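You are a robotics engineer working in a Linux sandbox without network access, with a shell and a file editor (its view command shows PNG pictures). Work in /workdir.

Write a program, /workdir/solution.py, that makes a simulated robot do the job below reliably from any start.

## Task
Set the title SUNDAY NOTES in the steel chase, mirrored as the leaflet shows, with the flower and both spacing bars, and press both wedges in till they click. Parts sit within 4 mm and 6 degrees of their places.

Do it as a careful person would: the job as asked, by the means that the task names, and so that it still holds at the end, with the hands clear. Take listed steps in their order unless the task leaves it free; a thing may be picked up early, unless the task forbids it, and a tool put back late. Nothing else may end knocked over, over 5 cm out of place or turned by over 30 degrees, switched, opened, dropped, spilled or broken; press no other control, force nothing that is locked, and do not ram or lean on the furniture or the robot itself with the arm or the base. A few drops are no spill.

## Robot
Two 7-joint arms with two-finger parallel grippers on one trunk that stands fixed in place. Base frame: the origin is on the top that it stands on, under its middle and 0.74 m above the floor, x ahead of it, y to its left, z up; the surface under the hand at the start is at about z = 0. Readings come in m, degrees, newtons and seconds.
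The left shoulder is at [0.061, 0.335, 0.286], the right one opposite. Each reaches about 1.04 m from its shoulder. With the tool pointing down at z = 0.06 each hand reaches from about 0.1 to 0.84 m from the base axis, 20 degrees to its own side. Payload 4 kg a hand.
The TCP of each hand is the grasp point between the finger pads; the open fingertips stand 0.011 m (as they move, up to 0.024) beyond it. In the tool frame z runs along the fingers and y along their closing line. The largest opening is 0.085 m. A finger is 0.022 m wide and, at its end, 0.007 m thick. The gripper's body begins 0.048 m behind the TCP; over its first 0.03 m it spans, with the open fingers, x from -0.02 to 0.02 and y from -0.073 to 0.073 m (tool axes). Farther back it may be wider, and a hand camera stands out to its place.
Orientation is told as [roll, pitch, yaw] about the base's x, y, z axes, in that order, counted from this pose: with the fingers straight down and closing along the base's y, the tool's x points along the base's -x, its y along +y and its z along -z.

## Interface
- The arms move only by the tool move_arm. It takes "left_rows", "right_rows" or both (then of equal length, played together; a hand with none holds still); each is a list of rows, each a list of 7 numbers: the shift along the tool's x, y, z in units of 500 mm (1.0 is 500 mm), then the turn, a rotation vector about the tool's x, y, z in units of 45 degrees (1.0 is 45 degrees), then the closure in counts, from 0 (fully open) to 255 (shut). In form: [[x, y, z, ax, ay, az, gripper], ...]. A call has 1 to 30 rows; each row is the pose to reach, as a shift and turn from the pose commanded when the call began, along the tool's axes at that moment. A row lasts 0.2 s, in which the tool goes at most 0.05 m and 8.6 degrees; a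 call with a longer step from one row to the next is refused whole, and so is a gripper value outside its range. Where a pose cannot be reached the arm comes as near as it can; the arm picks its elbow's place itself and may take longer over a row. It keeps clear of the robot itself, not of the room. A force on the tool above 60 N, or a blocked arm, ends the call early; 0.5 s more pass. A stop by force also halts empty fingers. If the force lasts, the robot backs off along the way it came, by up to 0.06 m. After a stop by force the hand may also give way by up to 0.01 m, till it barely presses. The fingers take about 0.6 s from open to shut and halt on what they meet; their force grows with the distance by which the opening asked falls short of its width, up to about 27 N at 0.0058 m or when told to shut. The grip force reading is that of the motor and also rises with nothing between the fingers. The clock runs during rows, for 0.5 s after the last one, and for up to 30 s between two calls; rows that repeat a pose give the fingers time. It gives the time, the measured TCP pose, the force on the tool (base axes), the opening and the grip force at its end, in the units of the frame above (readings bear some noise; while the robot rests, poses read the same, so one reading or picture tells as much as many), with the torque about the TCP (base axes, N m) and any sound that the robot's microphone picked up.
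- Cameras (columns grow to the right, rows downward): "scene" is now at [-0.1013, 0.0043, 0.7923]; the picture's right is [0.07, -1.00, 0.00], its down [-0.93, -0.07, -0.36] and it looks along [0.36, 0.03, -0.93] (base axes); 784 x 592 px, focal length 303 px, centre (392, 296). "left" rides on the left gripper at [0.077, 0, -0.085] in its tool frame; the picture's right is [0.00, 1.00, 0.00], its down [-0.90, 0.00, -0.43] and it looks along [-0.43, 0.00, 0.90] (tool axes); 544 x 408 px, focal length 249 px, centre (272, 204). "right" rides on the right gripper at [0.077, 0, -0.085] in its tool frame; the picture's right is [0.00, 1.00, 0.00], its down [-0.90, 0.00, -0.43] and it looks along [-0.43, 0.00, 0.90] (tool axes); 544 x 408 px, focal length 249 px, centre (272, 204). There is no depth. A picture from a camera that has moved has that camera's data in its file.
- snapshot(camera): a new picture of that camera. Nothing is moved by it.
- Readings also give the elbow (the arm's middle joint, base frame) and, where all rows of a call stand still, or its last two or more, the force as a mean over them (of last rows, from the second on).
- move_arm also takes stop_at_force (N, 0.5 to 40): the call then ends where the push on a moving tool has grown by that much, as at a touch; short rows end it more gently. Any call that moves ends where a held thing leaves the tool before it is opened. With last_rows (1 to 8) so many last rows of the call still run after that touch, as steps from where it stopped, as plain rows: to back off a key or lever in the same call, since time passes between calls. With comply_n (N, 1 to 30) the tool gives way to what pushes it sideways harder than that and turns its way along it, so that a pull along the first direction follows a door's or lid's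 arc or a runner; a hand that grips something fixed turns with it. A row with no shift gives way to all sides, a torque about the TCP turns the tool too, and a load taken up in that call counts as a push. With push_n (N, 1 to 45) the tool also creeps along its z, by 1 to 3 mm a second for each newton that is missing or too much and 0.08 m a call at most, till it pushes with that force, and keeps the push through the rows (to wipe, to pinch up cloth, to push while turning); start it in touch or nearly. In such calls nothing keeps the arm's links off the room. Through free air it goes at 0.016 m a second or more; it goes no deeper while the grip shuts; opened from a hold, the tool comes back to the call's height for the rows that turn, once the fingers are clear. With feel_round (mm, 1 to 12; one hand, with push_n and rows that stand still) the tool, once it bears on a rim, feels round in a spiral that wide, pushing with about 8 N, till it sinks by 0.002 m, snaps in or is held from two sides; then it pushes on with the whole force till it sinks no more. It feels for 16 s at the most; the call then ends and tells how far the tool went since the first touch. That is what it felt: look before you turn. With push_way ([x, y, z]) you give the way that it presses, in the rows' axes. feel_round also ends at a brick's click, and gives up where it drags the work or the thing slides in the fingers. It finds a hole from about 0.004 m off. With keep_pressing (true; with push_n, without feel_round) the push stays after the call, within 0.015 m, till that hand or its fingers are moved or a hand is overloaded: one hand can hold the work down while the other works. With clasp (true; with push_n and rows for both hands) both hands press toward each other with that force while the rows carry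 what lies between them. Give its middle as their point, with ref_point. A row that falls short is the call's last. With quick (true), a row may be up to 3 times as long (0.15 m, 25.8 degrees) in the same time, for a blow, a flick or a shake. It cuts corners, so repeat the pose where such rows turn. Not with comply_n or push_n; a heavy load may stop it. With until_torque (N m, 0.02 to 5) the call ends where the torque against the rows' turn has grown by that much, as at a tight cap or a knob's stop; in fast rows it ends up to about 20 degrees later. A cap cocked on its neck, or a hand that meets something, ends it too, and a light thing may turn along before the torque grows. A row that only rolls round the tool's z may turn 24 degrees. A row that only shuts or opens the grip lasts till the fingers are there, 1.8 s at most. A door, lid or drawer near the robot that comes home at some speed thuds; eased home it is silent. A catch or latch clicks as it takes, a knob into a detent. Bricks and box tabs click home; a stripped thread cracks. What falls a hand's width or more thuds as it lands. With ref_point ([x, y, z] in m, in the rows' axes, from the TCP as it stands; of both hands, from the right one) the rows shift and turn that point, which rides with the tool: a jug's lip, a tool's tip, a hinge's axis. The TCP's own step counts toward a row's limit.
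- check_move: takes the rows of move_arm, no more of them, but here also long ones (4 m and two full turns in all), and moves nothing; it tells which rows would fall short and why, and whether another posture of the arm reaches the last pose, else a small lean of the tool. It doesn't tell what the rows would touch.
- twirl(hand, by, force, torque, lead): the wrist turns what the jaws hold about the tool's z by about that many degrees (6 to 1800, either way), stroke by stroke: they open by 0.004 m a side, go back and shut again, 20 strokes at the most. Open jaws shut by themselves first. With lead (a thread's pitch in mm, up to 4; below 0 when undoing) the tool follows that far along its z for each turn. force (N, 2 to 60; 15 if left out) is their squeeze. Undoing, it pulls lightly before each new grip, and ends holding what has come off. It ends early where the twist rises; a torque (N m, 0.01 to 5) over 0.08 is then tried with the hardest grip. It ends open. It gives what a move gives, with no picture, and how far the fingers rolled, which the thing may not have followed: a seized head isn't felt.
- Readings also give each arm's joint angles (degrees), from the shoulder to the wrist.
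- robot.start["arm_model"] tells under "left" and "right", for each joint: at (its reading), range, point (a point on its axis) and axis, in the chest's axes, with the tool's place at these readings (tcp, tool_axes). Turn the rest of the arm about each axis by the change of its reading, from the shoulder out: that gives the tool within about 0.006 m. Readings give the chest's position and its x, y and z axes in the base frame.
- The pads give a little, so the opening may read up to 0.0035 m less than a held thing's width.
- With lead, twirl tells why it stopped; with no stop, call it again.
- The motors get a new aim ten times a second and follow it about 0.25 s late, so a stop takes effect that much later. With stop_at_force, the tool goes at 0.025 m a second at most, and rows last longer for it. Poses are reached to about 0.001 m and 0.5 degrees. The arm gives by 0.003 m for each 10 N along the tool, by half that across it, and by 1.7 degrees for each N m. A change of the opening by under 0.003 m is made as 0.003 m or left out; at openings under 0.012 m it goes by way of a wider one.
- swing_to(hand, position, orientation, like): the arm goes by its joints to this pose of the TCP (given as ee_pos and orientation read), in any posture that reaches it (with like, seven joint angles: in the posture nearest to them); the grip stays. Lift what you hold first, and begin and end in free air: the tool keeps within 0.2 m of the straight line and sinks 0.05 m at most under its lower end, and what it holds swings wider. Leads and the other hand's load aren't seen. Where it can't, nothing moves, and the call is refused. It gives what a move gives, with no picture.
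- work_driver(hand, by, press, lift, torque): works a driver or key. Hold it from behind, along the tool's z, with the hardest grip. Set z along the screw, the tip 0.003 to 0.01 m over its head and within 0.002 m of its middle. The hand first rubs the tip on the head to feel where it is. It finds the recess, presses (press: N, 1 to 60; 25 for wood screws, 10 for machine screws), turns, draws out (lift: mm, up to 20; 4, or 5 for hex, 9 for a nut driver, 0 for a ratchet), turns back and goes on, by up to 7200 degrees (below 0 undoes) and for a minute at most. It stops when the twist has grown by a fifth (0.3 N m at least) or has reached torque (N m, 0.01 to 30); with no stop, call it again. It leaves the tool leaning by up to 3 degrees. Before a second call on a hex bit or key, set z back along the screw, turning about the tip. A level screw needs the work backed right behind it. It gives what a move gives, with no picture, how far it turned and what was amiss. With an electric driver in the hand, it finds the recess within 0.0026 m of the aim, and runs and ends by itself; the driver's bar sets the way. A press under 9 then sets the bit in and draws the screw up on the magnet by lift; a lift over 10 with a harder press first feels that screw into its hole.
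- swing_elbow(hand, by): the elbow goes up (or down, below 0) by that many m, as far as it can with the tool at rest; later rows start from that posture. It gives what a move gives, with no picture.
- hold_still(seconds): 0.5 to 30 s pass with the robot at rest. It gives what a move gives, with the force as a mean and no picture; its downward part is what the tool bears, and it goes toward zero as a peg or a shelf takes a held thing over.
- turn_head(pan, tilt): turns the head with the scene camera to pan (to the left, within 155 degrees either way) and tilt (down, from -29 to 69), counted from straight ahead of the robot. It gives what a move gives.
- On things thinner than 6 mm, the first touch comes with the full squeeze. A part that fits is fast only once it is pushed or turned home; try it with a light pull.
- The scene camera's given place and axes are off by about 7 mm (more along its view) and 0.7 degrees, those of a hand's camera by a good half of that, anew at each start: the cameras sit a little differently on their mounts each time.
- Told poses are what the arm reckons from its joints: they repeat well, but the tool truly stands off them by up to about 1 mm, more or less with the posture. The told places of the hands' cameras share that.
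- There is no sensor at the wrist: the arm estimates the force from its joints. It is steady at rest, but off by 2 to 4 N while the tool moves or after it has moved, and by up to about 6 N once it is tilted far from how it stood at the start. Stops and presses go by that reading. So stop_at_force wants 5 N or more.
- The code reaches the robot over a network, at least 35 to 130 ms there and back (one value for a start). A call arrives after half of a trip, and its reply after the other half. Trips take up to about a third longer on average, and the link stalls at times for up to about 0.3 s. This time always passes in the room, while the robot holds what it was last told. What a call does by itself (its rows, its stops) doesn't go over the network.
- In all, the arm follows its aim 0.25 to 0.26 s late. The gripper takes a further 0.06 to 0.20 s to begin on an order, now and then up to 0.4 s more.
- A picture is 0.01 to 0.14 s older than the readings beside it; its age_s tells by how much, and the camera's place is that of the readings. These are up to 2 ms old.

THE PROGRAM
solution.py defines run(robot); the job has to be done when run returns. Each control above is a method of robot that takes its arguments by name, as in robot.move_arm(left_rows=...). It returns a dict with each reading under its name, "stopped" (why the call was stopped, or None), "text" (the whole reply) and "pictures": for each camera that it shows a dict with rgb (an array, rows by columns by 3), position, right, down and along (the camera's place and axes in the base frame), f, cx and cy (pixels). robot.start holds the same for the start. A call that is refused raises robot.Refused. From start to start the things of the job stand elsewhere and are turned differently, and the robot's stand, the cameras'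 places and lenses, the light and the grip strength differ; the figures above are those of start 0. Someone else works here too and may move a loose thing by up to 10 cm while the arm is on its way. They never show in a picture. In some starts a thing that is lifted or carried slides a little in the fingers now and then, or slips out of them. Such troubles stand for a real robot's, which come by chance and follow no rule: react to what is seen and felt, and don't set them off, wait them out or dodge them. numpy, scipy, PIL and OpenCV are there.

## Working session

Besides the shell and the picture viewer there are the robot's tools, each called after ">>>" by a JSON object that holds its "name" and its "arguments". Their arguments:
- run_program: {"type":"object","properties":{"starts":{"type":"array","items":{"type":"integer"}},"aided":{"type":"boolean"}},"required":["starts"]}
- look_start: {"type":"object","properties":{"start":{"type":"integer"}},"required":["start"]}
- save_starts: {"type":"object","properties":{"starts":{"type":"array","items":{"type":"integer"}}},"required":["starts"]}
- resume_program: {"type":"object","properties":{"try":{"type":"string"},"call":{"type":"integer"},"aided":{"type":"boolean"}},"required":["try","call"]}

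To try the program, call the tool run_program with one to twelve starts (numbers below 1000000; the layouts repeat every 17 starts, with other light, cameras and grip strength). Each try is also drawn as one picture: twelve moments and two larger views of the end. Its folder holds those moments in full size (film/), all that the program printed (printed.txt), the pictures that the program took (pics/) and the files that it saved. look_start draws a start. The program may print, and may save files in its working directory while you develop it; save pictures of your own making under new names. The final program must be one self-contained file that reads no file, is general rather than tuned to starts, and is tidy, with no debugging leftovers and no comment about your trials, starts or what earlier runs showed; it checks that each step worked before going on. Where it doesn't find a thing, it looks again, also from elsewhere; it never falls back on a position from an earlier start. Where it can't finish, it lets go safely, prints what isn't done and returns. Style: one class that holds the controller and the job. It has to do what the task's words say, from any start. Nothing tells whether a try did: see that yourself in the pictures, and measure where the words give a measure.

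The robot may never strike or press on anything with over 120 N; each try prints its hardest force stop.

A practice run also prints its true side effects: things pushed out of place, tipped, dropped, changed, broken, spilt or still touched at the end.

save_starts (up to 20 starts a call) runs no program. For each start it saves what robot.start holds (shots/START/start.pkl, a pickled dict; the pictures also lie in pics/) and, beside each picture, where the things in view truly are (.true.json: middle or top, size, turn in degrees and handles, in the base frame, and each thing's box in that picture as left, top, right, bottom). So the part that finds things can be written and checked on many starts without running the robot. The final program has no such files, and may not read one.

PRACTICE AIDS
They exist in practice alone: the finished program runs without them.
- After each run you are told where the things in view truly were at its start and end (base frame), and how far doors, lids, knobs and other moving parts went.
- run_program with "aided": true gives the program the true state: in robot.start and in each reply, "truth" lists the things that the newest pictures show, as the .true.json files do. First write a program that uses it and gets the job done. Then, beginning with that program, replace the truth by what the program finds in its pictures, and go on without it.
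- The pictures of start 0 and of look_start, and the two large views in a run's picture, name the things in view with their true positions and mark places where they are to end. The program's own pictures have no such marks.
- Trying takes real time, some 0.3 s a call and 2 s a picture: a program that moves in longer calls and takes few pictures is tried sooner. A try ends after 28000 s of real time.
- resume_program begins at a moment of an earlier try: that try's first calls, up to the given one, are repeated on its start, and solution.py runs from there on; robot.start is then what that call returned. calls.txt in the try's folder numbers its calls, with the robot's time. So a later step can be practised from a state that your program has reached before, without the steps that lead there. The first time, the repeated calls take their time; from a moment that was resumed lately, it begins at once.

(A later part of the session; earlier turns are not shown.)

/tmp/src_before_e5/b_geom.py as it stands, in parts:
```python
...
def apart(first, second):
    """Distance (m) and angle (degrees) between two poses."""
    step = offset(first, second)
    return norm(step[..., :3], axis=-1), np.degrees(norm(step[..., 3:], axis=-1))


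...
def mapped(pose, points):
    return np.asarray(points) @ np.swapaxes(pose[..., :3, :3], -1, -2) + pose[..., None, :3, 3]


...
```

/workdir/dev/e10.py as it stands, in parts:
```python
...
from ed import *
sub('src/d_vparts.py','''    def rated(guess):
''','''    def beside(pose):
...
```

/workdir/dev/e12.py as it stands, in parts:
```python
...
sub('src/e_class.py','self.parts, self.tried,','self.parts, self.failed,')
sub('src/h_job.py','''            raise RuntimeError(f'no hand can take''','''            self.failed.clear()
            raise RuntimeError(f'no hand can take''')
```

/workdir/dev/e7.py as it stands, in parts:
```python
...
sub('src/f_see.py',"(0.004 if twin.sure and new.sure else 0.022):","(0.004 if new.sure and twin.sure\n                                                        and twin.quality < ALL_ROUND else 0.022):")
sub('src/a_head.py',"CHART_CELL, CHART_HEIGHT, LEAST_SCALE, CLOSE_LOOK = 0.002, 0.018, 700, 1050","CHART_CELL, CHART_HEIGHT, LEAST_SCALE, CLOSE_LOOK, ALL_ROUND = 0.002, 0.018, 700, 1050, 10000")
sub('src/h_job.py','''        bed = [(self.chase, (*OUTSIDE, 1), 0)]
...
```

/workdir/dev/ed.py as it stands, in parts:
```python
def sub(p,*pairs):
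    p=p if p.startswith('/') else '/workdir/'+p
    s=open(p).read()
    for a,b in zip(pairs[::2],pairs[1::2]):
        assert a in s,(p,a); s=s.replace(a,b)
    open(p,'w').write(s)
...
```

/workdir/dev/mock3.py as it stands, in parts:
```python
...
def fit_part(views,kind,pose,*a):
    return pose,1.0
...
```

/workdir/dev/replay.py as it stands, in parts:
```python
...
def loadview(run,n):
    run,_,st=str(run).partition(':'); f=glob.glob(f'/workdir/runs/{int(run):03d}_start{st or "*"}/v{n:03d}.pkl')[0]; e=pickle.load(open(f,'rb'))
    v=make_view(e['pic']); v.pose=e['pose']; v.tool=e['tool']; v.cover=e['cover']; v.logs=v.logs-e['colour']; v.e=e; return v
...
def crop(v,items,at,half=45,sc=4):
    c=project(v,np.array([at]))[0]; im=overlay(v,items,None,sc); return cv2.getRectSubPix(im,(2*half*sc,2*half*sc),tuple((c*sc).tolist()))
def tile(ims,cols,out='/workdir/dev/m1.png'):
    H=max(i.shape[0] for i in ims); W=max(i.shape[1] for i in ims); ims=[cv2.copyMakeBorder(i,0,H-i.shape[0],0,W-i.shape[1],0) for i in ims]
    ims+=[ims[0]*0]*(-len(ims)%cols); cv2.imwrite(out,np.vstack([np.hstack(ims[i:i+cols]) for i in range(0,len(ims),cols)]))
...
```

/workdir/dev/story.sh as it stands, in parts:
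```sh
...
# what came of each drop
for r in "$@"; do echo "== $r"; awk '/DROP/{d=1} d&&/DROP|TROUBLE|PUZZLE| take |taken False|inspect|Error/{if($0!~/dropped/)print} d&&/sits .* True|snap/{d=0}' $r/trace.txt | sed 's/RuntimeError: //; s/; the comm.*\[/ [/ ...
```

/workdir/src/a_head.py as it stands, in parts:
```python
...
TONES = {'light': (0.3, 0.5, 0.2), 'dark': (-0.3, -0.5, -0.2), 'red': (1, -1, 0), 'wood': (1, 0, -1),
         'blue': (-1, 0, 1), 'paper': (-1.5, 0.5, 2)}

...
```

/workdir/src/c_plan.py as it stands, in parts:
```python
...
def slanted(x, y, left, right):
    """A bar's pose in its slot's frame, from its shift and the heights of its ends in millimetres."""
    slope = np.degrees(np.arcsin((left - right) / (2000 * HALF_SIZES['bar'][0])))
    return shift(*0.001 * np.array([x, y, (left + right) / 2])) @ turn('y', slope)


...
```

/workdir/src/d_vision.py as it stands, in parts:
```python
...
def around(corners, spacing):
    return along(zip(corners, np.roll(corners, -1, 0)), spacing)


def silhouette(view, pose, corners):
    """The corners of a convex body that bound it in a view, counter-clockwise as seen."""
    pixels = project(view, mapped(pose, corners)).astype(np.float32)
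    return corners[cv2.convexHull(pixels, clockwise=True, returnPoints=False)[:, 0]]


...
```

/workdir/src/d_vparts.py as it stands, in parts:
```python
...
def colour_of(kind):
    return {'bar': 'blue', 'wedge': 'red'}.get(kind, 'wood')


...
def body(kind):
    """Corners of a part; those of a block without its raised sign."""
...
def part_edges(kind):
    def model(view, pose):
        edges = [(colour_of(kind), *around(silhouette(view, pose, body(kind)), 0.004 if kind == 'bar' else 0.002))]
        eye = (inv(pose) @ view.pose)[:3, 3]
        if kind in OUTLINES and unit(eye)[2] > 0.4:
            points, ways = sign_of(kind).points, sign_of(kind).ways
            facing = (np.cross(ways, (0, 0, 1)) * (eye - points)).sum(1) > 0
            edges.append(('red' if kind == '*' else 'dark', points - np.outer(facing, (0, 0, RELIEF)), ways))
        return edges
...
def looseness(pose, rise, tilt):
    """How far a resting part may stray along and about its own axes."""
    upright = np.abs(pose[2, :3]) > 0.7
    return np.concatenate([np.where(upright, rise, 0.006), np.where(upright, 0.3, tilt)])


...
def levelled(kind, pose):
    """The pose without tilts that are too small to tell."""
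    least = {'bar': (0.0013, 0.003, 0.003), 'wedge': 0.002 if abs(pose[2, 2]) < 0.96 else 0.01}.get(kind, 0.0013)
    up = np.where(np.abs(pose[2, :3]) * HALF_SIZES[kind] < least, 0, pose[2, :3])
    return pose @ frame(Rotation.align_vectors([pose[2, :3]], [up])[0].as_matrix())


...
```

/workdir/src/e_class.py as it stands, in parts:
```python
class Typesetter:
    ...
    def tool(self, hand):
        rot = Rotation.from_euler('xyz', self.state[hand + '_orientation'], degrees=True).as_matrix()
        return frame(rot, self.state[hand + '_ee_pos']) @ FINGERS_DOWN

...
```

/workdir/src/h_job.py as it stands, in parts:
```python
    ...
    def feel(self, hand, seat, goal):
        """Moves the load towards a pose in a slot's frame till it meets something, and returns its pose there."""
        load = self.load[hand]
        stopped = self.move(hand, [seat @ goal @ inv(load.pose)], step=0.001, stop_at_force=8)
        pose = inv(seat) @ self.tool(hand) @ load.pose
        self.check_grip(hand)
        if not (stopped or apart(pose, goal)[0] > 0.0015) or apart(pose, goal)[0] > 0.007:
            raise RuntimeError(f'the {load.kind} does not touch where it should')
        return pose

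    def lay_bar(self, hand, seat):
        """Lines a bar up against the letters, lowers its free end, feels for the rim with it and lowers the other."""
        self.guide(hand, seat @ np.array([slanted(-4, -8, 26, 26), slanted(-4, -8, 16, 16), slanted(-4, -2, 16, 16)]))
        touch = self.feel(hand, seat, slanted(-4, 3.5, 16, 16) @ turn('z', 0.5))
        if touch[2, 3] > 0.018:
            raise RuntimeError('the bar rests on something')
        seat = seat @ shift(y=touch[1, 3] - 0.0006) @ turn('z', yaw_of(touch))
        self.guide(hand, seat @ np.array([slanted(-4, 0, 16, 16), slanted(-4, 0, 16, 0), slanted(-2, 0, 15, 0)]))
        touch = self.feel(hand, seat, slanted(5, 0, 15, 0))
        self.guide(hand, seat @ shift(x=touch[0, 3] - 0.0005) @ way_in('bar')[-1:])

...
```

>>> {"name": "resume_program", "arguments": {"try": "026_start39", "call": 466, "aided": true}}

```text
start 39: the program ran to its end; ended at 637 s after 17 calls; force stops 0; side effects: type flower is still touched; type bar is still touched; picture: runs/027_start39/film.png
truly, at the start (base frame, m): letter s block middle [0.304, -0.089, 0.012], turned -135.0 degrees; letter u block middle [0.911, -0.065, 0.012], turned 60.0 degrees; letter n block middle [0.578, 0.047, 0.016], turned 98.0 degrees; letter d block middle [0.709, 0.169, 0.012], turned -137.0 degrees; letter a block middle [0.646, 0.162, 0.012], turned 92.0 degrees; letter y block middle [0.503, -0.093, 0.012], turned 108.0 degrees; spacing bar middle [0.907, -0.127, 0.007], turned -174.0 degrees; letter n block middle [0.727, 0.292, 0.012], turned -43.0 degrees; letter o block middle [0.451, -0.08, 0.012], turned -161.0 degrees; letter t block middle [0.436, 0.236, 0.012], turned 148.0 degrees; letter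 e block middle [0.893, 0.021, 0.017], turned 109.0 degrees; letter s block middle [1.016, 0.064, 0.012], turned 89.0 degrees; flower block middle [0.248, 0.12, 0.017], turned 37.0 degrees; spacing bar middle [0.163, -0.073, 0.007], turned 58.0 degrees; locking wedge middle [0.366, -0.143, 0.009], turned 128.0 degrees; locking wedge middle [0.65, -0.083, 0.009], turned 99.0 degrees
truly, at the end (base frame, m): letter s block middle [0.532, 0.01, 0.016], turned -180.0 degrees; letter u block middle [0.553, 0.01, 0.016], turned -180.0 degrees; letter n block middle [0.577, 0.01, 0.016], turned 180.0 degrees; letter d block middle [0.6, 0.01, 0.016], turned 180.0 degrees; letter a block middle [0.622, 0.01, 0.016], turned 180.0 degrees; letter y block middle [0.646, 0.01, 0.016], turned 180.0 degrees; spacing bar middle [0.6, 0.035, 0.011], turned 0.0 degrees; letter n block middle [0.535, 0.06, 0.016], turned -180.0 degrees; letter o block middle [0.559, 0.06, 0.016], turned -180.0 degrees; letter t block middle [0.581, 0.06, 0.016], turned -180.0 degrees; letter e block middle [0.602, 0.06, 0.016], turned -180.0 degrees; letter s block middle [0.622, 0.06, 0.016], turned -179.0 degrees; flower block middle [0.644, 0.061, 0.016], turned 1.0 degrees; spacing bar middle [0.6, 0.086, 0.018], turned -180.0 degrees; locking wedge middle [0.366, -0.143, 0.009], turned 128.0 degrees; locking wedge middle [0.65, -0.083, 0.009], turned 99.0 degrees
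start [-0.8  0.4  7.8] [0.1 5.7 0.1] F [-0.9  0.5 -1. ] true [-6.3  0.6  8. ] 5 w 0.0179 33.7
None
0 [0.  0.2 7.6] [0.1 5.7 0.1] F [-1.2 -0.6 -1.2] true [-5.3 -0.4  8. ] 5 w 0.0179 33.3
None
1 [1.1 0.4 7.4] [0.1 5.7 0.1] F [-0.9 -1.3 -1.1] true [-4.3  0.6  8. ] 5 w 0.0179 34.1
None
2 [2.  0.5 7.4] [0.1 5.7 0.1] F [-0.4 -3.1 -0.9] true [-3.3  0.6  8. ] 5 w 0.0179 34.1
None
3 [3.1 0.4 7.4] [0.1 5.7 0.1] F [ 0.1 -0.9 -0.5] true [-2.3  0.6  7. ] 5 w 0.0179 33.8
None
4 [3.9 0.3 7.3] [0.1 5.7 0.1] F [-0.6 -0.8 -0.7] true [-1.3 -0.4  7. ] 5 w 0.0179 33.9
None
5 [5.2 0.1 7.2] [0.1 5.7 0.1] F [-1.6 -1.  -1.3] true [-0.3 -0.4  7. ] 5 w 0.0179 34.1
None
6 [ 5.7 -0.1  7.2] [0.1 5.8 0.1] F [-2.5 -1.  -0.9] true [-0.3 -0.4  7. ] 5 w 0.0179 33.9
None
7 [ 5.6 -0.3  7.4] [0.1 5.9 0.1] F [-3.5 -0.9 -0.4] true [-0.3 -0.4  7. ] 5 w 0.0179 34.0
```

```bash
cd /workdir && cat dev/lib.py | head -60; cat dev/cr.py; grep -h -A2 'take bar' runs/026_start{28,30,39}/trace.txt | grep -E 'take' | cut -c1-100
```

```text
import pickle, json, glob, sys, time
for f in sorted(glob.glob('/workdir/src/[a-d]_*.py')): exec(compile(open(f).read(),f,'exec'))
np.set_printoptions(suppress=True,linewidth=170,precision=4)
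def shot(s): return pickle.load(open(f'/workdir/shots/{s}/start.pkl','rb'))
def draw(im,view,pts,col=(0,255,0),sc=1):
    for p in project(view,pts): cv2.circle(im,tuple(np.round((p+0.5)*sc-0.5).astype(int).tolist()),1 if sc>1 else 0,col,-1)
# cr.py RUN:START,x,y,v,v,... ... : crops with the parts as believed after each picture
exec(open('/workdir/dev/replay.py').read())
ims=[]
for a in sys.argv[1:]:
    run,x,y,*ns=a.split(',')
    for n in map(int,ns):
        v=loadview(run,n); P=mapped(v.e['chase'],[(float(x)/1e3,float(y)/1e3,0.015)])[0]
        try: parts=loadview(run,n+1).e['parts']
        except IndexError: parts=[]
        parts=[p for p in parts if norm(p.pose[:3,3]-P)<0.05]; bar=any(p.kind=='bar' for p in parts)
        im=crop(v,[(p.kind,p.pose) for p in parts],P,*([132,1] if bar else [44,3])); im=np.uint8(255*(im/255)**0.8)
        cv2.putText(im,'%s v%d %s'%(run,n,' '.join(p.kind+'?'*(not p.sure) for p in parts)),(3,14),0,0.5,(0,255,255)); ims.append(im)
tile(ims,6)
 272 take bar right [-141.5    5.2    7.3] SET lean 0 cost 0.5
 279   taken True v41 [255.2 290.8   6.4] tilt 0.0 width 18.1
 311 take bar right [ -0.4 106.    7.1] SET lean 0 cost 0.5
 318   taken True v45 [358.9 153.7   6.8] tilt 0.0 width 18.1
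 528 take bar right [454.7  73.4   7.7] SET lean 0 cost 1.9
 534   taken True v77 [ 325.4 -303.4    8.2] tilt 1.6 width 18.1
 572 take bar right [ 34.9 106.1   7.2] SET lean 0 cost 0.5
 578   taken True v82 [360.2 119.4   6.8] tilt 0.0 width 18.1
 235 take bar right [265.5 132.2   6.9] SET lean 0 cost 0.6
 243   taken True v38 [ 437.7 -119.1    8.2] tilt 1.1 width 18.0
 276 take bar right [ 35.3 104.8   7.1] SET lean 0 cost 0.4
 283   taken True v42 [409.6 113.5   7.5] tilt 1.1 width 18.0
 315 take bar right [ 35.  104.7   7.2] SET lean 0 cost 0.4
 322   taken True v46 [410.5 118.6   8. ] tilt 0.0 width 18.0
 561 take bar left [-263.1  129.5    8. ] SET lean 20 cost 2.2
 567   taken True v80 [433.  413.2   8.1] tilt 1.6 width 18.0
 288 take bar right [-308.5  172.1    7.7] MOVE lean 30 cost 1.9
 296   taken True v43 [ 907.5 -127.1    7.7] tilt 0.0 width 17.9
 309 take bar right [  35. -140.    7.] SET lean 0 cost 1.1
 316   taken True v45 [564.8 183.9   9.1] tilt 0.0 width 17.9
 606 take bar left [435.8 118.2   7.6] SET lean 0 cost 0.5
 614   taken True v88 [165.8 -68.7   7.5] tilt 1.1 width 17.9
 649 take bar left [  71.1 -139.3    7. ] SET lean 0 cost 0.4
 656   taken True v92 [530.1 185.3   7.8] tilt 1.4 width 17.9
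 687 take bar left [  70.6 -139.5    7. ] SET lean 0 cost 0.4
 694   taken True v96 [530.2 185.1   7.5] tilt 1.2 width 17.9
 725 take bar left [  71.4 -138.6    7. ] SET lean 0 cost 0.4
 733   taken True v100 [528.4 184.1   8.2] tilt 1.6 width 17.9
 813 take bar left [  71.7 -138.6    7.1] SET lean 0 cost 0.4
 819   taken True v115 [529.  184.5   7.2] tilt 0.0 width 17.9
 852 take bar left [  71.5 -139.     7. ] SET lean 0 cost 0.4
 858   taken True v119 [528.2 183.9   8.1] tilt 1.2 width 17.9
 938 take bar left [  71.3 -138.9    7. ] SET lean 0 cost 0.4
 944   taken True v134 [528.9 184.1   8.1] tilt 1.6 width 17.9
 976 take bar left [  69.6 -140.9    7.1] SET lean 0 cost 0.4
 983   taken True v138 [533.9 186.3   6.6] tilt 0.0 width 17.9
```

```bash
cd /workdir && cat dev/replay.py; cat > dev/t27.py <<'EOF'
# t27.py RUN:START v : the two views of a take of a bar, with the fit, ends zoomed
exec(open('/workdir/dev/replay.py').read())
ims=[]
for a in sys.argv[1:]:
    run,n=a.split(','); n=int(n); vs=[loadview(run,n-1),loadview(run,n)]; e=vs[1].e
    part=min([p for p in e['parts'] if p.kind=='bar'],key=lambda p:norm(p.pose[:3,3]-vs[1].tool[:3,3]))
    pose=fit_part(vs[:1],'bar',part.pose,looseness(part.pose,.002,.05))[0]; p1=pose
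    pose=fit_part(vs,'bar',pose,looseness(pose,.004,.15))[0]
    pose,share=fit_part(vs,'bar',levelled('bar',pose),looseness(pose,.004,1e-4))
    print(a,part.pose[:3,3]*1e3,p1[:3,3]*1e3,pose[:3,3]*1e3,share)
    for v in vs:
        for s in (-1,1): ims.append(crop(v,[('bar',pose)],mapped(pose,[(s*.075,0,0)])[0],44,3))
tile(ims,4)
EOF
python dev/t27.py 26:39,88 26:39,92 26:30,38 26:28,77
```

```text
exec(open('/workdir/dev/lib.py').read())
def loadview(run,n):
    run,_,st=str(run).partition(':'); f=glob.glob(f'/workdir/runs/{int(run):03d}_start{st or "*"}/v{n:03d}.pkl')[0]; e=pickle.load(open(f,'rb'))
    v=make_view(e['pic']); v.pose=e['pose']; v.tool=e['tool']; v.cover=e['cover']; v.logs=v.logs-e['colour']; v.e=e; return v
def overlay(v,items=(),chase=None,sc=1):
    im=cv2.resize(v.e['pic']['rgb'][...,::-1].copy(),None,fx=sc,fy=sc,interpolation=cv2.INTER_CUBIC)
    for kind,pose in items:
        for n,p,w in part_edges(kind)(v,pose):
            q=mapped(pose,p); s=visible(v,q); draw(im,v,q[s],(0,255,0),sc); draw(im,v,q[~s],(255,0,255),sc)
    if chase is not None:
        for n,p,w in chase_edges(v,chase): draw(im,v,mapped(chase,p),(0,255,255),sc)
    return im
def crop(v,items,at,half=45,sc=4):
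    c=project(v,np.array([at]))[0]; im=overlay(v,items,None,sc); return cv2.getRectSubPix(im,(2*half*sc,2*half*sc),tuple((c*sc).tolist()))
def tile(ims,cols,out='/workdir/dev/m1.png'):
    H=max(i.shape[0] for i in ims); W=max(i.shape[1] for i in ims); ims=[cv2.copyMakeBorder(i,0,H-i.shape[0],0,W-i.shape[1],0) for i in ims]
    ims+=[ims[0]*0]*(-len(ims)%cols); cv2.imwrite(out,np.vstack([np.hstack(ims[i:i+cols]) for i in range(0,len(ims),cols)]))
if __name__=='__main__' and sys.argv[0].endswith('replay.py'):
    run=sys.argv[1]; ims=[]
    for n in sys.argv[2:]:
        v=loadview(run,int(n)); items=[(p.kind,p.pose) for p in v.e['parts']]
        l=v.e['load'].get(v.e['camera'])
        if l: items.append((l.kind,v.tool@l.pose))
        im=overlay(v,items,v.e['chase']); cv2.putText(im,'v'+n,(3,14),0,0.5,(0,255,255)); ims.append(im)
    tile(ims,min(3,len(ims)))
26:39,88 [163.7528 -72.4854   7.5456] [166.0636 -68.7603   6.8208] [165.6674 -68.9562   5.7616] 0.8620689655172413
26:39,92 [528.7717 185.0176   7.1304] [529.0734 186.706    6.0577] [530.0676 185.3044   6.6266] 0.8319327731092437
26:30,38 [ 438.22   -115.7867    7.1992] [ 437.2547 -116.697     6.6598] [ 437.7299 -115.8948    8.5906] 0.9090909090909091
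26:28,77 [ 330.2897 -303.8596    7.9012] [ 324.727  -302.3265    7.0158] [ 325.3668 -303.4093    6.6387] 0.7647058823529411
```

View /workdir/dev/m1.png

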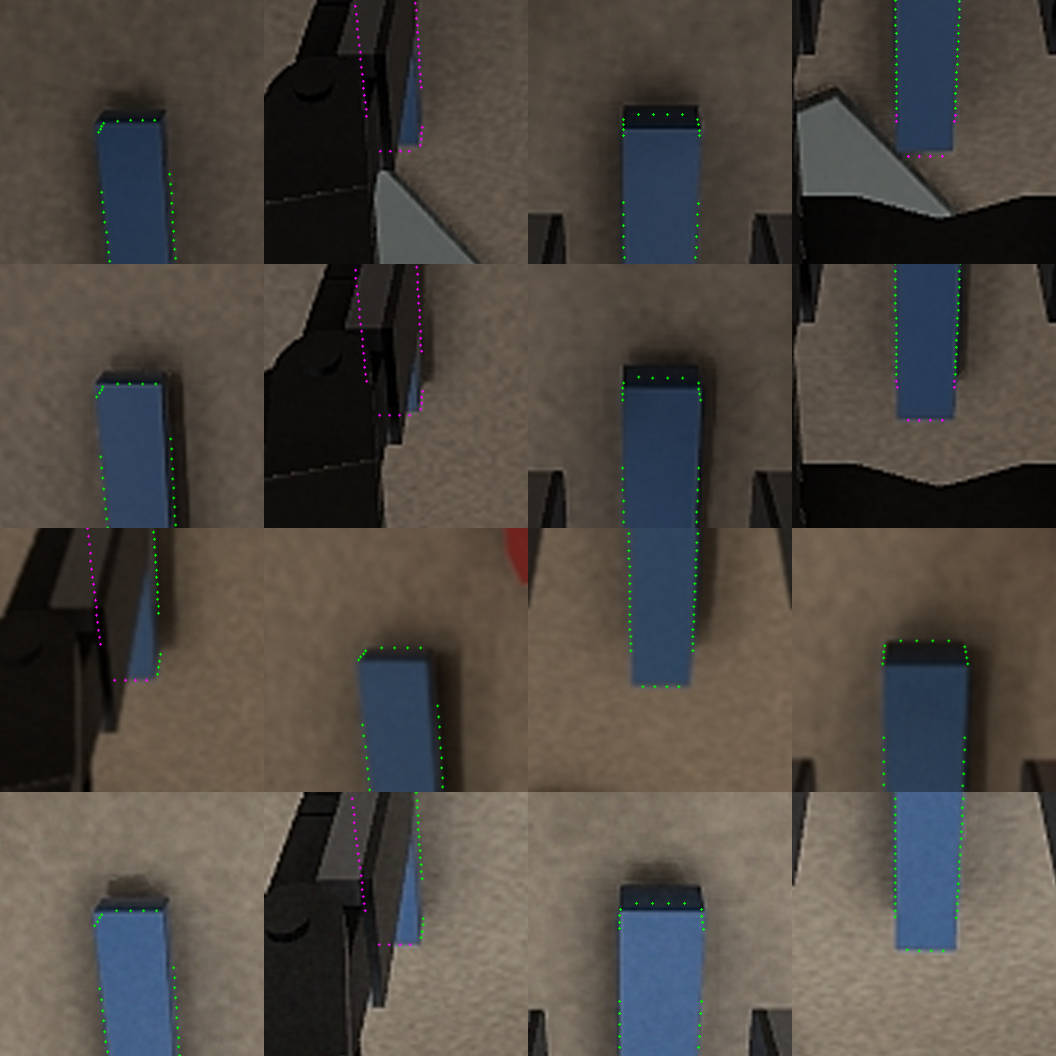

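```bash
cd /workdir && ls runs/026_start39/pics | head -4; cat > dev/t28.py <<'EOF'
# bar takes of some runs against the truth of the layout, for several edge tones
exec(open('/workdir/dev/replay.py').read())
import re, os
part_edges0=part_edges
def part_edges(kind):
    m=part_edges0(kind)
    return lambda v,p:[('edge',*e[1:]) for e in m(v,p)]
cases=[]
for d in sorted(glob.glob('/workdir/runs/02[1-6]_start*')):
    if not os.path.exists(d+'/trace.txt'): continue
    run,st=re.findall(r'(\d+)_start(\d+)',d)[0]; L=open(d+'/trace.txt').read().splitlines()
    T=[t for s in range(int(st)%17,57,17) for f in glob.glob(f'/workdir/shots/{s}/pics/*.true.json') for t in json.load(open(f))['things'] if 'bar' in t['name']]
    for i,l in enumerate(L):
        if 'take bar' in l and 'SET' in l:
            m=[x for x in L[i+1:i+4] if 'taken True' in x]
            if m: cases.append((f'{int(run)}:{st}',int(re.findall(r' v(\d+)',m[0])[0]),T))
res=[]
for run,n,T in cases:
    try: vs=[loadview(run,n-1),loadview(run,n)]; part=min([p for p in vs[0].e['parts'] if p.kind=='bar'],key=lambda p:norm(p.pose[:3,3]-vs[1].tool[:3,3]))
    except Exception: continue
    t=min(T,key=lambda t:norm(t['centre']-part.pose[:3,3]))
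    if norm(t['centre']-part.pose[:3,3])>0.012: continue
    row=[]
    for w in (0,0.3,0.5,0.8):
        TONES['edge']=tuple(np.array(TONES['blue'])+w*np.array(TONES['dark']))
        pose=fit_part(vs[:1],'bar',part.pose,looseness(part.pose,.002,.05))[0]
        pose=fit_part(vs,'bar',pose,looseness(pose,.004,.15))[0]
        pose,share=fit_part(vs,'bar',levelled('bar',pose),looseness(pose,.004,1e-4))
        ax=pose[:3,0]*np.sign(pose[:3,0]@(pose[:3,3]-vs[1].tool[:3,3]))
        row+=[1e3*(pose[:3,3]-t['centre'])@ax,1e3*(pose[2,3]-t['centre'][2]),share]
    res.append(row); print(run,n,' | '.join('%5.1f %4.1f %.2f'%tuple(row[i:i+3]) for i in range(0,len(row),3)))
res=np.array(res); print(res.mean(0).round(2),res.std(0).round(2),sep='\n')
EOF
python dev/t28.py
```

```text
000_left.json
000_left.png
000_right.json
000_right.png
21:0 48  -0.1 -0.8 0.78 |  -0.2 -0.9 0.78 |  -0.2 -0.8 0.79 |  -0.2 -0.9 0.79
21:0 85   0.9  0.9 0.87 |   0.9  0.9 0.88 |   0.9  0.9 0.86 |   0.9  1.0 0.87
21:3 40   0.9  0.7 0.82 |   0.9  0.7 0.82 |   0.9  0.7 0.82 |   0.8  0.7 0.83
21:3 78   0.6 -0.8 0.77 |   0.6 -0.9 0.77 |   0.5 -0.9 0.78 |   0.6 -0.8 0.78
21:6 74   0.9 -0.7 0.73 |   0.8 -0.5 0.73 |   0.8 -0.5 0.73 |   0.1 -0.2 0.74
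21:6 103  -0.7  0.7 0.85 |  -0.7  0.7 0.84 |  -0.8  0.8 0.76 |  -0.8  0.9 0.76
22:10 40   1.8  0.3 0.86 |   1.8  0.4 0.79 |   1.8  0.5 0.79 |   1.9  0.7 0.79
22:10 71   0.2 -1.8 0.89 |   0.2 -1.8 0.88 |   0.2 -1.8 0.89 |   0.2 -1.8 0.89
22:11 37   0.4 -0.0 0.84 |   0.4  0.0 0.90 |   0.3  0.1 0.94 |   0.3  0.1 0.95
22:11 74   0.7  0.5 0.80 |   0.7  0.6 0.80 |   0.6  0.6 0.82 |   0.5  0.7 0.83
22:12 74   0.9  4.4 0.76 |   0.4  0.6 0.76 |   0.4  0.6 0.76 |   0.4  0.7 0.76
22:13 35   0.6  0.7 0.88 |   0.6  0.8 0.90 |   0.6  0.9 0.91 |   0.5  1.1 0.92
22:13 72   1.7 -0.2 0.85 |   1.7 -0.2 0.82 |   1.7 -0.2 0.80 |   1.7 -0.2 0.79
22:14 35  -0.6  0.6 0.80 |  -0.5  0.6 0.83 |  -0.5  0.5 0.79 |  -0.5  0.5 0.83
22:14 69   0.2  1.5 0.84 |  -0.0  1.6 0.85 |   0.1  1.8 0.85 |  -0.0  1.9 0.84
22:15 38   2.6  0.7 0.88 |   2.6  0.7 0.89 |   2.6  0.7 0.89 |   2.6  0.7 0.90
22:15 69  -0.2 -0.7 0.77 |  -0.2 -0.6 0.81 |   0.6  0.9 0.74 |   1.4  4.9 0.84
22:16 44  -0.0  0.9 0.87 |  -0.3  0.3 0.88 |  -0.4  0.6 0.99 |  -0.1  1.3 0.97
22:16 78   1.5  1.2 0.84 |   1.5  1.2 0.85 |   1.5  1.2 0.85 |   1.5  1.2 0.84
23:18 58   0.9  0.7 0.87 |   0.9  0.7 0.87 |   0.9  0.7 0.87 |   0.9  0.7 0.86
23:18 65   1.7  1.2 0.78 |   1.8  1.2 0.78 |   1.8  1.2 0.78 |   1.8  1.2 0.78
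23:20 42   0.5  1.2 0.82 |   0.4  1.1 0.82 |   0.4  1.1 0.82 |   0.4  1.2 0.82
23:20 97   0.7 -1.8 0.77 |   0.6 -1.9 0.77 |   0.6 -1.9 0.77 |   0.6 -1.8 0.77
23:27 92   0.7  0.1 0.89 |   0.6  0.4 0.89 |   0.4  0.1 0.83 |   0.5  1.0 0.87
23:27 145   0.3  0.6 0.89 |   0.3  0.6 0.88 |   0.3  0.7 0.89 |   0.4  0.9 0.91
24:18 59   0.3 -0.5 0.88 |   0.3 -0.5 0.90 |   0.3 -0.5 0.89 |   0.3 -0.5 0.89
24:18 141   1.4  0.9 0.77 |   1.4  0.9 0.77 |   1.4  0.9 0.77 |   1.4  1.0 0.77
24:20 93   0.9 -0.9 0.77 |   0.9 -1.0 0.78 |   0.9 -1.0 0.78 |   0.9 -0.9 0.77
24:20 237   3.2  3.3 0.75 |   3.2  3.2 0.74 |   3.2  3.3 0.75 |   3.2  3.3 0.75
24:22 146   0.7 -1.1 0.75 |   0.1 -0.8 0.83 |   0.1 -0.8 0.85 |   0.0 -0.8 0.90
24:31 76  -0.0  0.1 0.83 |  -0.1  0.3 0.85 |  -0.2  1.8 0.77 |  -0.2  2.1 0.76
24:31 177  -0.2  1.3 0.72 |  -0.2  1.3 0.72 |  -0.2  1.3 0.72 |  -0.2  1.3 0.74
24:33 76   0.9  0.4 0.84 |   0.9  0.6 0.80 |   0.8  0.8 0.77 |   0.8  0.9 0.78
24:33 126   1.3  0.6 0.83 |   1.3  0.6 0.82 |   1.3  0.7 0.81 |   1.5  0.9 0.81
25:19 59   1.8 -0.1 0.85 |   1.8 -0.3 0.86 |   1.8 -0.0 0.85 |   1.5  0.9 0.93
25:21 64   1.1  0.6 0.84 |   1.0  0.6 0.83 |   1.1  0.6 0.83 |   1.1  0.7 0.83
25:21 76   2.3  0.5 0.80 |  -0.8  1.2 0.85 |  -1.0  1.4 0.85 |  -1.0  1.5 0.84
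25:23 92   1.0  0.1 0.77 |   1.0  0.3 0.77 |   0.8  0.2 0.77 |   0.7  0.3 0.80
25:23 140   0.7  1.3 0.75 |   0.9  2.2 0.78 |   0.7  1.3 0.76 |   0.7  1.3 0.75
25:25 107   0.7  0.5 0.86 |   0.7  0.5 0.85 |   0.6  0.5 0.86 |   0.6  0.5 0.84
25:26 59  -0.2  0.6 0.89 |  -0.3  0.7 0.89 |  -0.3  0.8 0.88 |  -0.4  1.0 0.86
25:26 141   1.0 -0.7 0.88 |   1.0 -0.7 0.81 |   0.9 -0.7 0.80 |   0.9 -0.7 0.78
25:29 137   0.3  0.8 0.79 |   0.2  1.0 0.77 |   0.2  1.0 0.77 |   0.2  1.2 0.76
25:33 80   1.6  1.4 0.79 |   1.2  0.8 0.77 |   1.1  0.9 0.79 |   1.0  0.9 0.80
25:33 135   1.2  1.5 0.82 |   1.2  1.5 0.81 |   1.2  1.5 0.82 |   1.3  1.7 0.81
26:28 41   4.7 -0.6 0.81 |   0.9 -0.2 0.89 |   0.9 -0.2 0.91 |   0.8 -0.2 0.93
26:28 77   4.7 -0.4 0.76 |   4.8 -0.4 0.79 |   0.7 -0.0 0.81 |   0.7 -0.0 0.83
26:30 38   0.9  1.6 0.91 |   0.8  1.6 0.89 |   0.8  1.7 0.90 |   0.7  1.8 0.84
26:30 80  -0.9  1.1 0.82 |  -0.8  2.3 0.82 |  -0.8  2.9 0.84 |  -0.8  3.4 0.86
26:32 46  -0.7 -0.4 0.85 |  -0.6 -0.3 0.81 |  -0.6 -0.3 0.82 |  -0.6 -0.2 0.83
26:32 81  -1.0 -0.1 0.80 |  -0.9  0.1 0.81 |  -0.7  0.5 0.81 |  -0.1  4.1 0.78
26:34 42   1.2 -0.7 0.85 |   1.3 -0.7 0.89 |   0.9 -0.6 0.93 |   0.9 -0.6 0.93
26:34 74  -0.4  1.0 0.82 |  -0.4  1.1 0.82 |  -0.4  1.1 0.83 |  -0.6  1.4 0.83
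26:35 34   0.4 -1.1 0.77 |   0.2 -1.1 0.77 |   0.2 -1.1 0.77 |   0.2 -1.1 0.77
26:35 75  -0.4  2.8 0.84 |  -0.5  2.8 0.84 |  -0.5  2.8 0.84 |  -0.5  2.8 0.84
26:36 43   2.0 -1.6 0.84 |   1.8 -1.1 0.80 |   0.4 -0.4 0.80 |   0.4 -0.3 0.79
26:37 40  -0.0  0.7 0.90 |  -0.0  0.7 0.89 |  -0.0  0.7 0.89 |  -0.0  0.7 0.85
26:37 84   1.1  1.0 0.79 |   1.1  0.9 0.77 |   1.0  0.9 0.77 |   1.1  0.9 0.78
26:38 40  -0.1  1.5 0.87 |  -0.2  1.6 0.85 |  -0.3  1.8 0.82 |  -0.4  2.2 0.83
26:38 77  -0.9 -0.2 0.81 |  -1.0 -0.1 0.80 |  -1.1 -0.0 0.78 |  -1.1  0.1 0.74
26:39 88   4.8 -1.2 0.86 |   2.0 -1.1 0.91 |   1.8 -1.0 0.92 |   1.9 -1.0 0.95
26:40 62  -0.4  1.0 0.81 |  -0.6  0.2 0.80 |  -0.7 -0.1 0.76 |  -0.9 -0.0 0.73
26:40 143   0.5  1.8 0.78 |   0.5  1.9 0.78 |   0.5  1.9 0.78 |   0.5  1.9 0.79
26:42 50  -0.5  1.2 0.82 |  -0.6  1.3 0.82 |  -0.6  1.3 0.81 |  -0.6  1.4 0.83
26:42 84   1.4  1.3 0.92 |   1.4  1.3 0.92 |   1.4  1.3 0.89 |   1.5  1.4 0.86
[0.82 0.45 0.82 0.62 0.45 0.83 0.52 0.55 0.82 0.52 0.78 0.83]
[1.22 1.12 0.05 1.02 1.02 0.05 0.85 1.02 0.06 0.86 1.25 0.06]
```

```bash
cd /workdir && cat > dev/e13.py <<'EOF'
import sys; sys.path.insert(0,'dev')
from ed import *
sub('src/a_head.py',"""         'blue': (-1, 0, 1), 'paper'""","""         'blue': (-1, 0, 1), 'navy': (-1.15, -0.25, 0.9), 'paper'""")
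sub('src/d_vparts.py',"""        edges = [(colour_of(kind), *around(silhouette(view, pose, body(kind)), 0.004 if kind == 'bar' else 0.002))]
""","""        points, ways = around(silhouette(view, pose, body(kind)), 0.004 if kind == 'bar' else 0.002)
        ends = (kind == 'bar') & (np.abs(ways[:, 0]) < 0.5)
        edges = [(colour_of(kind), points[~ends], ways[~ends]), ('navy', points[ends], ways[ends])]
""")
sub('src/h_job.py',"slanted(5, 0, 15, 0)","slanted(6, 0, 15, 0)","apart(pose, goal)[0] > 0.007","apart(pose, goal)[0] > 0.008")
EOF
python dev/e13.py; W=330 dev/sum.sh runs/026_start{34,42}; grep -B2 'short:' runs/026_start{34,42}/trace.txt | grep take | cut -c1-150; grep -B6 -A14 'does not sit' runs/026_start39/trace.txt | cut -c1-160
```

```text
== runs/026_start34
 404    ! move_arm (right hand): the force on the tool changed by as muc 
     short: [-3.  -0.7  7.7] [53.1 84.3  1.8  2.1 -3.4 86.6 12.2] [0.5 0.9 0.6] [('right hand out of reach, approached as far as the arm can', 'row 2 (row 2: joint 4 at its end (1 is at the shoulder); short by 0.008 m and 0.0 degrees)')]
 599 TROUBLE the arm fell short ['advance', 'take', 'take', 'go']
 608   swing LOADED right 6 s
== runs/026_start42
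 222   taken False v33 [223.6 487.7  13.2] tilt 16.8 width 48.3
     short: [ -0.9 -20.2 -14.9] [ 90.4  60.5  33.7  50.4 -35.5  74.2 -73. ] [ 0.1 -1.1  0.4] [('right hand out of reach, approached as far as the arm can', "row 2 (row 2: the arm would meet the robot's body; short by 0.024 m and 4.0 degrees)")]
 472 TROUBLE the arm fell short ['advance', 'take', 'take', 'go']
     short: [  0.1 -19.8 -14.1] [ 90.3  60.4  33.3  50.5 -35.1  74.1 -72.7] [-0.3 -0.3  1.2] [('right hand out of reach, approached as far as the arm can', "row 2 (row 2: the arm would meet the robot's body; short by 0.024 m and 4.0 degrees)")]
 479 TROUBLE the arm fell short ['advance', 'take', 'take', 'go']
 682    ! move_arm (left hand): the force on the tool changed by as much 
 813    ! move_arm (left hand): the force on the tool changed by as much 
runs/026_start34/trace.txt- 591 take wedge right [-243.7  212.9    9. ] MOVE lean 15 cost 0.9
runs/026_start42/trace.txt- 470 take S right [-276.6  -95.9   11.4] SET lean 10 cost 1.0
runs/026_start42/trace.txt- 477 take S right [-276.6  -95.9   11.4] SET lean 10 cost 1.7
 376   v52: wedge wedge O T S * E bar?
 383   taken True v53 [449.5 -80.2  10.9] tilt 0.0 width 32.0
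 387   v54 load moved [-1.2  0.1 -0. ] [-0.  -1.6 -0.1]
 387   v54 chase [-0.2  0.2  0. ] -0.04
 396   let go [-1.6 -0.1  0.3] [-0.1  0.1  0.1] force [-5.2 -2.7 -0.8]
 396   v55 sits O False [-0.2 -0.6  0.5] [-0.7 -1.6  1.9] 0.37 0.08
 396 TROUBLE RuntimeError: the O does not sit in its place ['advance', 'set_part']
 397 examine O [ 39.  -15.3  15.8] 0
 400   v56: wedge wedge T S * E bar? O
 408   PUZZLE v56-59 O -> O True [ 35.9 -15.5  17.4] [0.0, -0.0, 1.0] tilt 0 ('true', 'O', array([ 34.9, -16. ,  15.6]), 0) cpu 3
 414 take O left [ 35.9 -15.5  17.4] SET lean 0 cost 0.6
 414   v60: wedge wedge T S * E bar? O
 420   taken True v61 [562.9  60.7  15.6] tilt 0.0 width 32.0
 423   v62 load moved [-0.4  0.1 -0.7] [-0.1 -0.7  0.1]
 423   v62 chase [-0.3 -0.1 -0. ] -0.01
 431   let go [-1.  -0.1  0.6] [-0.1 -0.   0.1] force [-1.9 -3.  -2. ]
 432   v63 sits O True [-0.6  0.  -0.5] [ 0.1 -0.8  0. ] 0.95 0.87
 436   v64 chase [-0.6  1.   0.1] 0.07
 436 inspect v64 9 -> 9 [] worst mm 1.4 yaw 0.4 share 0.89 match 0.86
 442 take T left [ 164.  -192.4   11.6] SET lean 0 cost 0.6
 442   v65: wedge wedge T S * E bar?
```

```bash
cd /workdir && grep -E 'take |TROUBLE|PUZZLE|taken False|examine|inspect|aside' runs/026_start40/trace.txt | sed 's/RuntimeError: //; s/; the comm.*\[/ [/; s/  */ /g; s/array//g; s/ cost.*//; s/worst mm.*//' | cut -c1-120 | head -90
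```

```text
 26 examine E [-8.8 -5.1 12.2] 0
 40 PUZZLE v4-7 E -> E True [-8.8 -5.8 14.9] [0.0, -0.0, 1.0] tilt 0 ('true', 'E', ([-8.5, -5.1, 15.1]), 0) cpu 2
 48 take E right [-8.8 -5.8 14.9] MOVE lean 0
 64 put aside [140. -70. 11.5]
 70 take S right [ 94.6 -164.9 11.7] SET lean 0
 96 take U right [-103.2 -111.7 10.3] SET lean 0
 123 take N right [-210.7 -41.8 14.6] SET lean 10
 148 examine block [285.1 17.3 17.9] 0
 151 examine block [ 270.8 -146.4 13.2] 0
 156 examine block [ 343.7 -126.4 13.4] 0
 159 examine block [299.5 271.1 13.9] 0
 165 examine block [-328. -109.7 13.3] 0
 174 PUZZLE v26-27 block -> block True [-334.6 -106.3 9.2] [0.0, -0.0, -1.0] tilt 180 ('true', 'D', ([-333.3, -105.8, 10
 189 take block left [-334.6 -106.3 9.2] ROLL lean 35
 211 put aside [210. -35. 16.2]
 211 examine block [210. -35. 16.2] 0
 224 PUZZLE v30-33 block -> block True [209.7 -33.6 16.9] [-1.0, -0.0, -0.0] tilt 90 ('true', 'D', ([210.5, -36.2, 16.4]
 231 take block left [209.7 -33.6 16.9] ROLL lean 35
 248 put aside [210. -35. 16.5]
 248 examine block [210. -35. 16.5] 0
 261 PUZZLE v36-39 block -> block True [210.2 -34.5 15.2] [-1.0, -0.0, 0.0] tilt 90 ('true', 'D', ([210.5, -35.2, 15.4])
 269 take block left [210.2 -34.5 15.2] ROLL lean 35
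 288 put aside [210. -35. 16.5]
 288 examine block [210. -35. 16.5] 0
 296 take D left [210.6 -35.1 14.6] SET lean 0
 325 take A left [-313.2 -202.9 15.3] MOVE lean 45
 345 put aside [210. -35. 16.5]
 351 take A left [210. -35. 16.5] SET lean 0
 387 take Y right [299.2 273.8 12.3] MOVE lean 15
 404 put aside [140. 70. 11.5]
 409 take Y right [140. 70. 11.5] SET lean 0
 436 inspect v59 6 -> 6 [] 
 436 examine bar [-298.9 216.4 7.6] 0
 453 take bar left [-297.2 215. 7.4] SET lean 11
 485 take N left [ 361.6 -131.9 11.1] SET lean 0
 511 take O left [285.3 11.2 15.1] SET lean 0
 545 take T right [ 26.2 -170.3 12. ] SET lean 0
 570 take E right [140.7 -69.7 10.7] SET lean 0
 602 take S right [-168.2 -118.7 10.6] SET lean 10
 614 TROUBLE stopped in row 14 (right hand): the held thing left the tool ['advance', 'set_part', 'travel', 'sweep_to', 
 616 examine S [-161.1 -59.1 13.3] 0
 619 examine block [-102.1 -28.9 10.6] 0
 632 PUZZLE v84-87 block -> block True [-102.2 -29. 10.6] [1.0, 0.0, -0.0] tilt 90 ('true', 'S', ([-103.7, -28.3, 11.3])
 640 take block right [-102.2 -29. 10.6] MOVE lean 0
 656 put aside [140. -70. 11.2]
 656 examine block [140. -70. 11.2] 0
 669 PUZZLE v90-93 block -> block True [137.1 -72.2 10.9] [-1.0, 0.0, -0.0] tilt 90 ('true', 'S', ([140.3, -71.3, 11.3])
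 675 take block right [137.1 -72.2 10.9] ROLL lean 35
 695 put aside [140. -70. 11.5]
 695 examine block [140. -70. 11.5] 0
 708 PUZZLE v96-99 block -> block True [140.4 -68. 6.6] [-1.0, -0.0, 0.0] tilt 90 ('true', 'S', ([140.3, -67.3, 8.3]), 9
 708 examine block [-53.2 99.6 13. ] 0
 715 examine block [-46.1 60.8 18.2] 0
 719 examine block [-40.2 56.4 18.4] 1
 731 take block right [140.4 -68. 6.6] MOVE lean 0
 747 put aside [ 35. -140. 11.2]
 747 examine block [ 35. -140. 11.2] 0
 759 PUZZLE v105-108 block -> block True [ 34.8 -142.2 6.9] [1.0, -0.0, 0.0] tilt 90 ('true', 'S', ([ 35.3, -141.3, 8.3]
 766 take block right [ 34.8 -142.2 6.9] ROLL lean 35
 784 TROUBLE the block is not in the right hand ['advance', 'put_aside', 'put_aside', 'check_grip']
 791 inspect v111 11 -> 11 [] 
 791 examine block [141. -69.7 13.1] 0
 794 examine block [124.9 -33.7 8.8] 0
 807 PUZZLE v113-116 block -> block True [123.9 -32.3 7. ] [-1.0, 0.0, -0.0] tilt 90 ('true', 'S', ([124.9, -31.6, 8.1])
 819 take block right [123.9 -32.3 7. ] MOVE lean 0
 836 put aside [140. -70. 11.2]
 836 examine block [140. -70. 11.2] 0
 848 PUZZLE v119-122 block -> block True [139.6 -70.1 6.6] [1.0, 0.0, 0.0] tilt 90 ('true', 'S', ([140. , -69.5, 8.1]), 
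 856 take block right [139.6 -70.1 6.6] ROLL lean 35
 875 put aside [140. -70. 11.5]
 875 examine block [140. -70. 11.5] 0
 882 take S right [139.9 -68.6 10.3] SET lean 0
 892 TROUBLE stopped in row 7 (right hand): the held thing left the tool ['advance', 'set_part', 'travel', 'sweep_to', '
 903 inspect v130 11 -> 11 [] 
 903 examine S [ 36.7 -114.7 13.8] 0
 910 take S right [ 78. -96.7 10.8] SET lean 0
 938 take * right [ 274.8 -152.3 9.9] SET lean 20
 966 inspect v140 13 -> 13 [] 
 966 examine bar [405.5 130.2 7.5] 0
 975 take bar right [405.3 130. 6.9] SET lean 0
1002 examine wedge [-62.5 99.2 9.5] 0
1015 PUZZLE v146-149 wedge -> wedge True [-62.4 100.3 8.9] [1.0, 0.0, 0.0] tilt 90 ('true', 'wedge', ([-61.2, 100.4, 8.4
1025 take wedge right [-62.4 100.3 8.9] ROLL lean 35
1044 put aside [140. -70. 17.]
1044 examine block [-35.6 55.5 13.4] 0
1053 take wedge right [140. -70. 17.] SET lean 0
1078 examine wedge [ 48.5 124. 8.9] 0
1090 PUZZLE v156-159 wedge -> wedge True [ 49.1 124.4 8.3] [-1.0, -0.0, 0.0] tilt 90 ('true', 'wedge', ([ 49.2, 124.7, 8
1102 take wedge right [ 49.1 124.4 8.3] MOVE lean 0
1118 put aside [140. -70. 9.]
```

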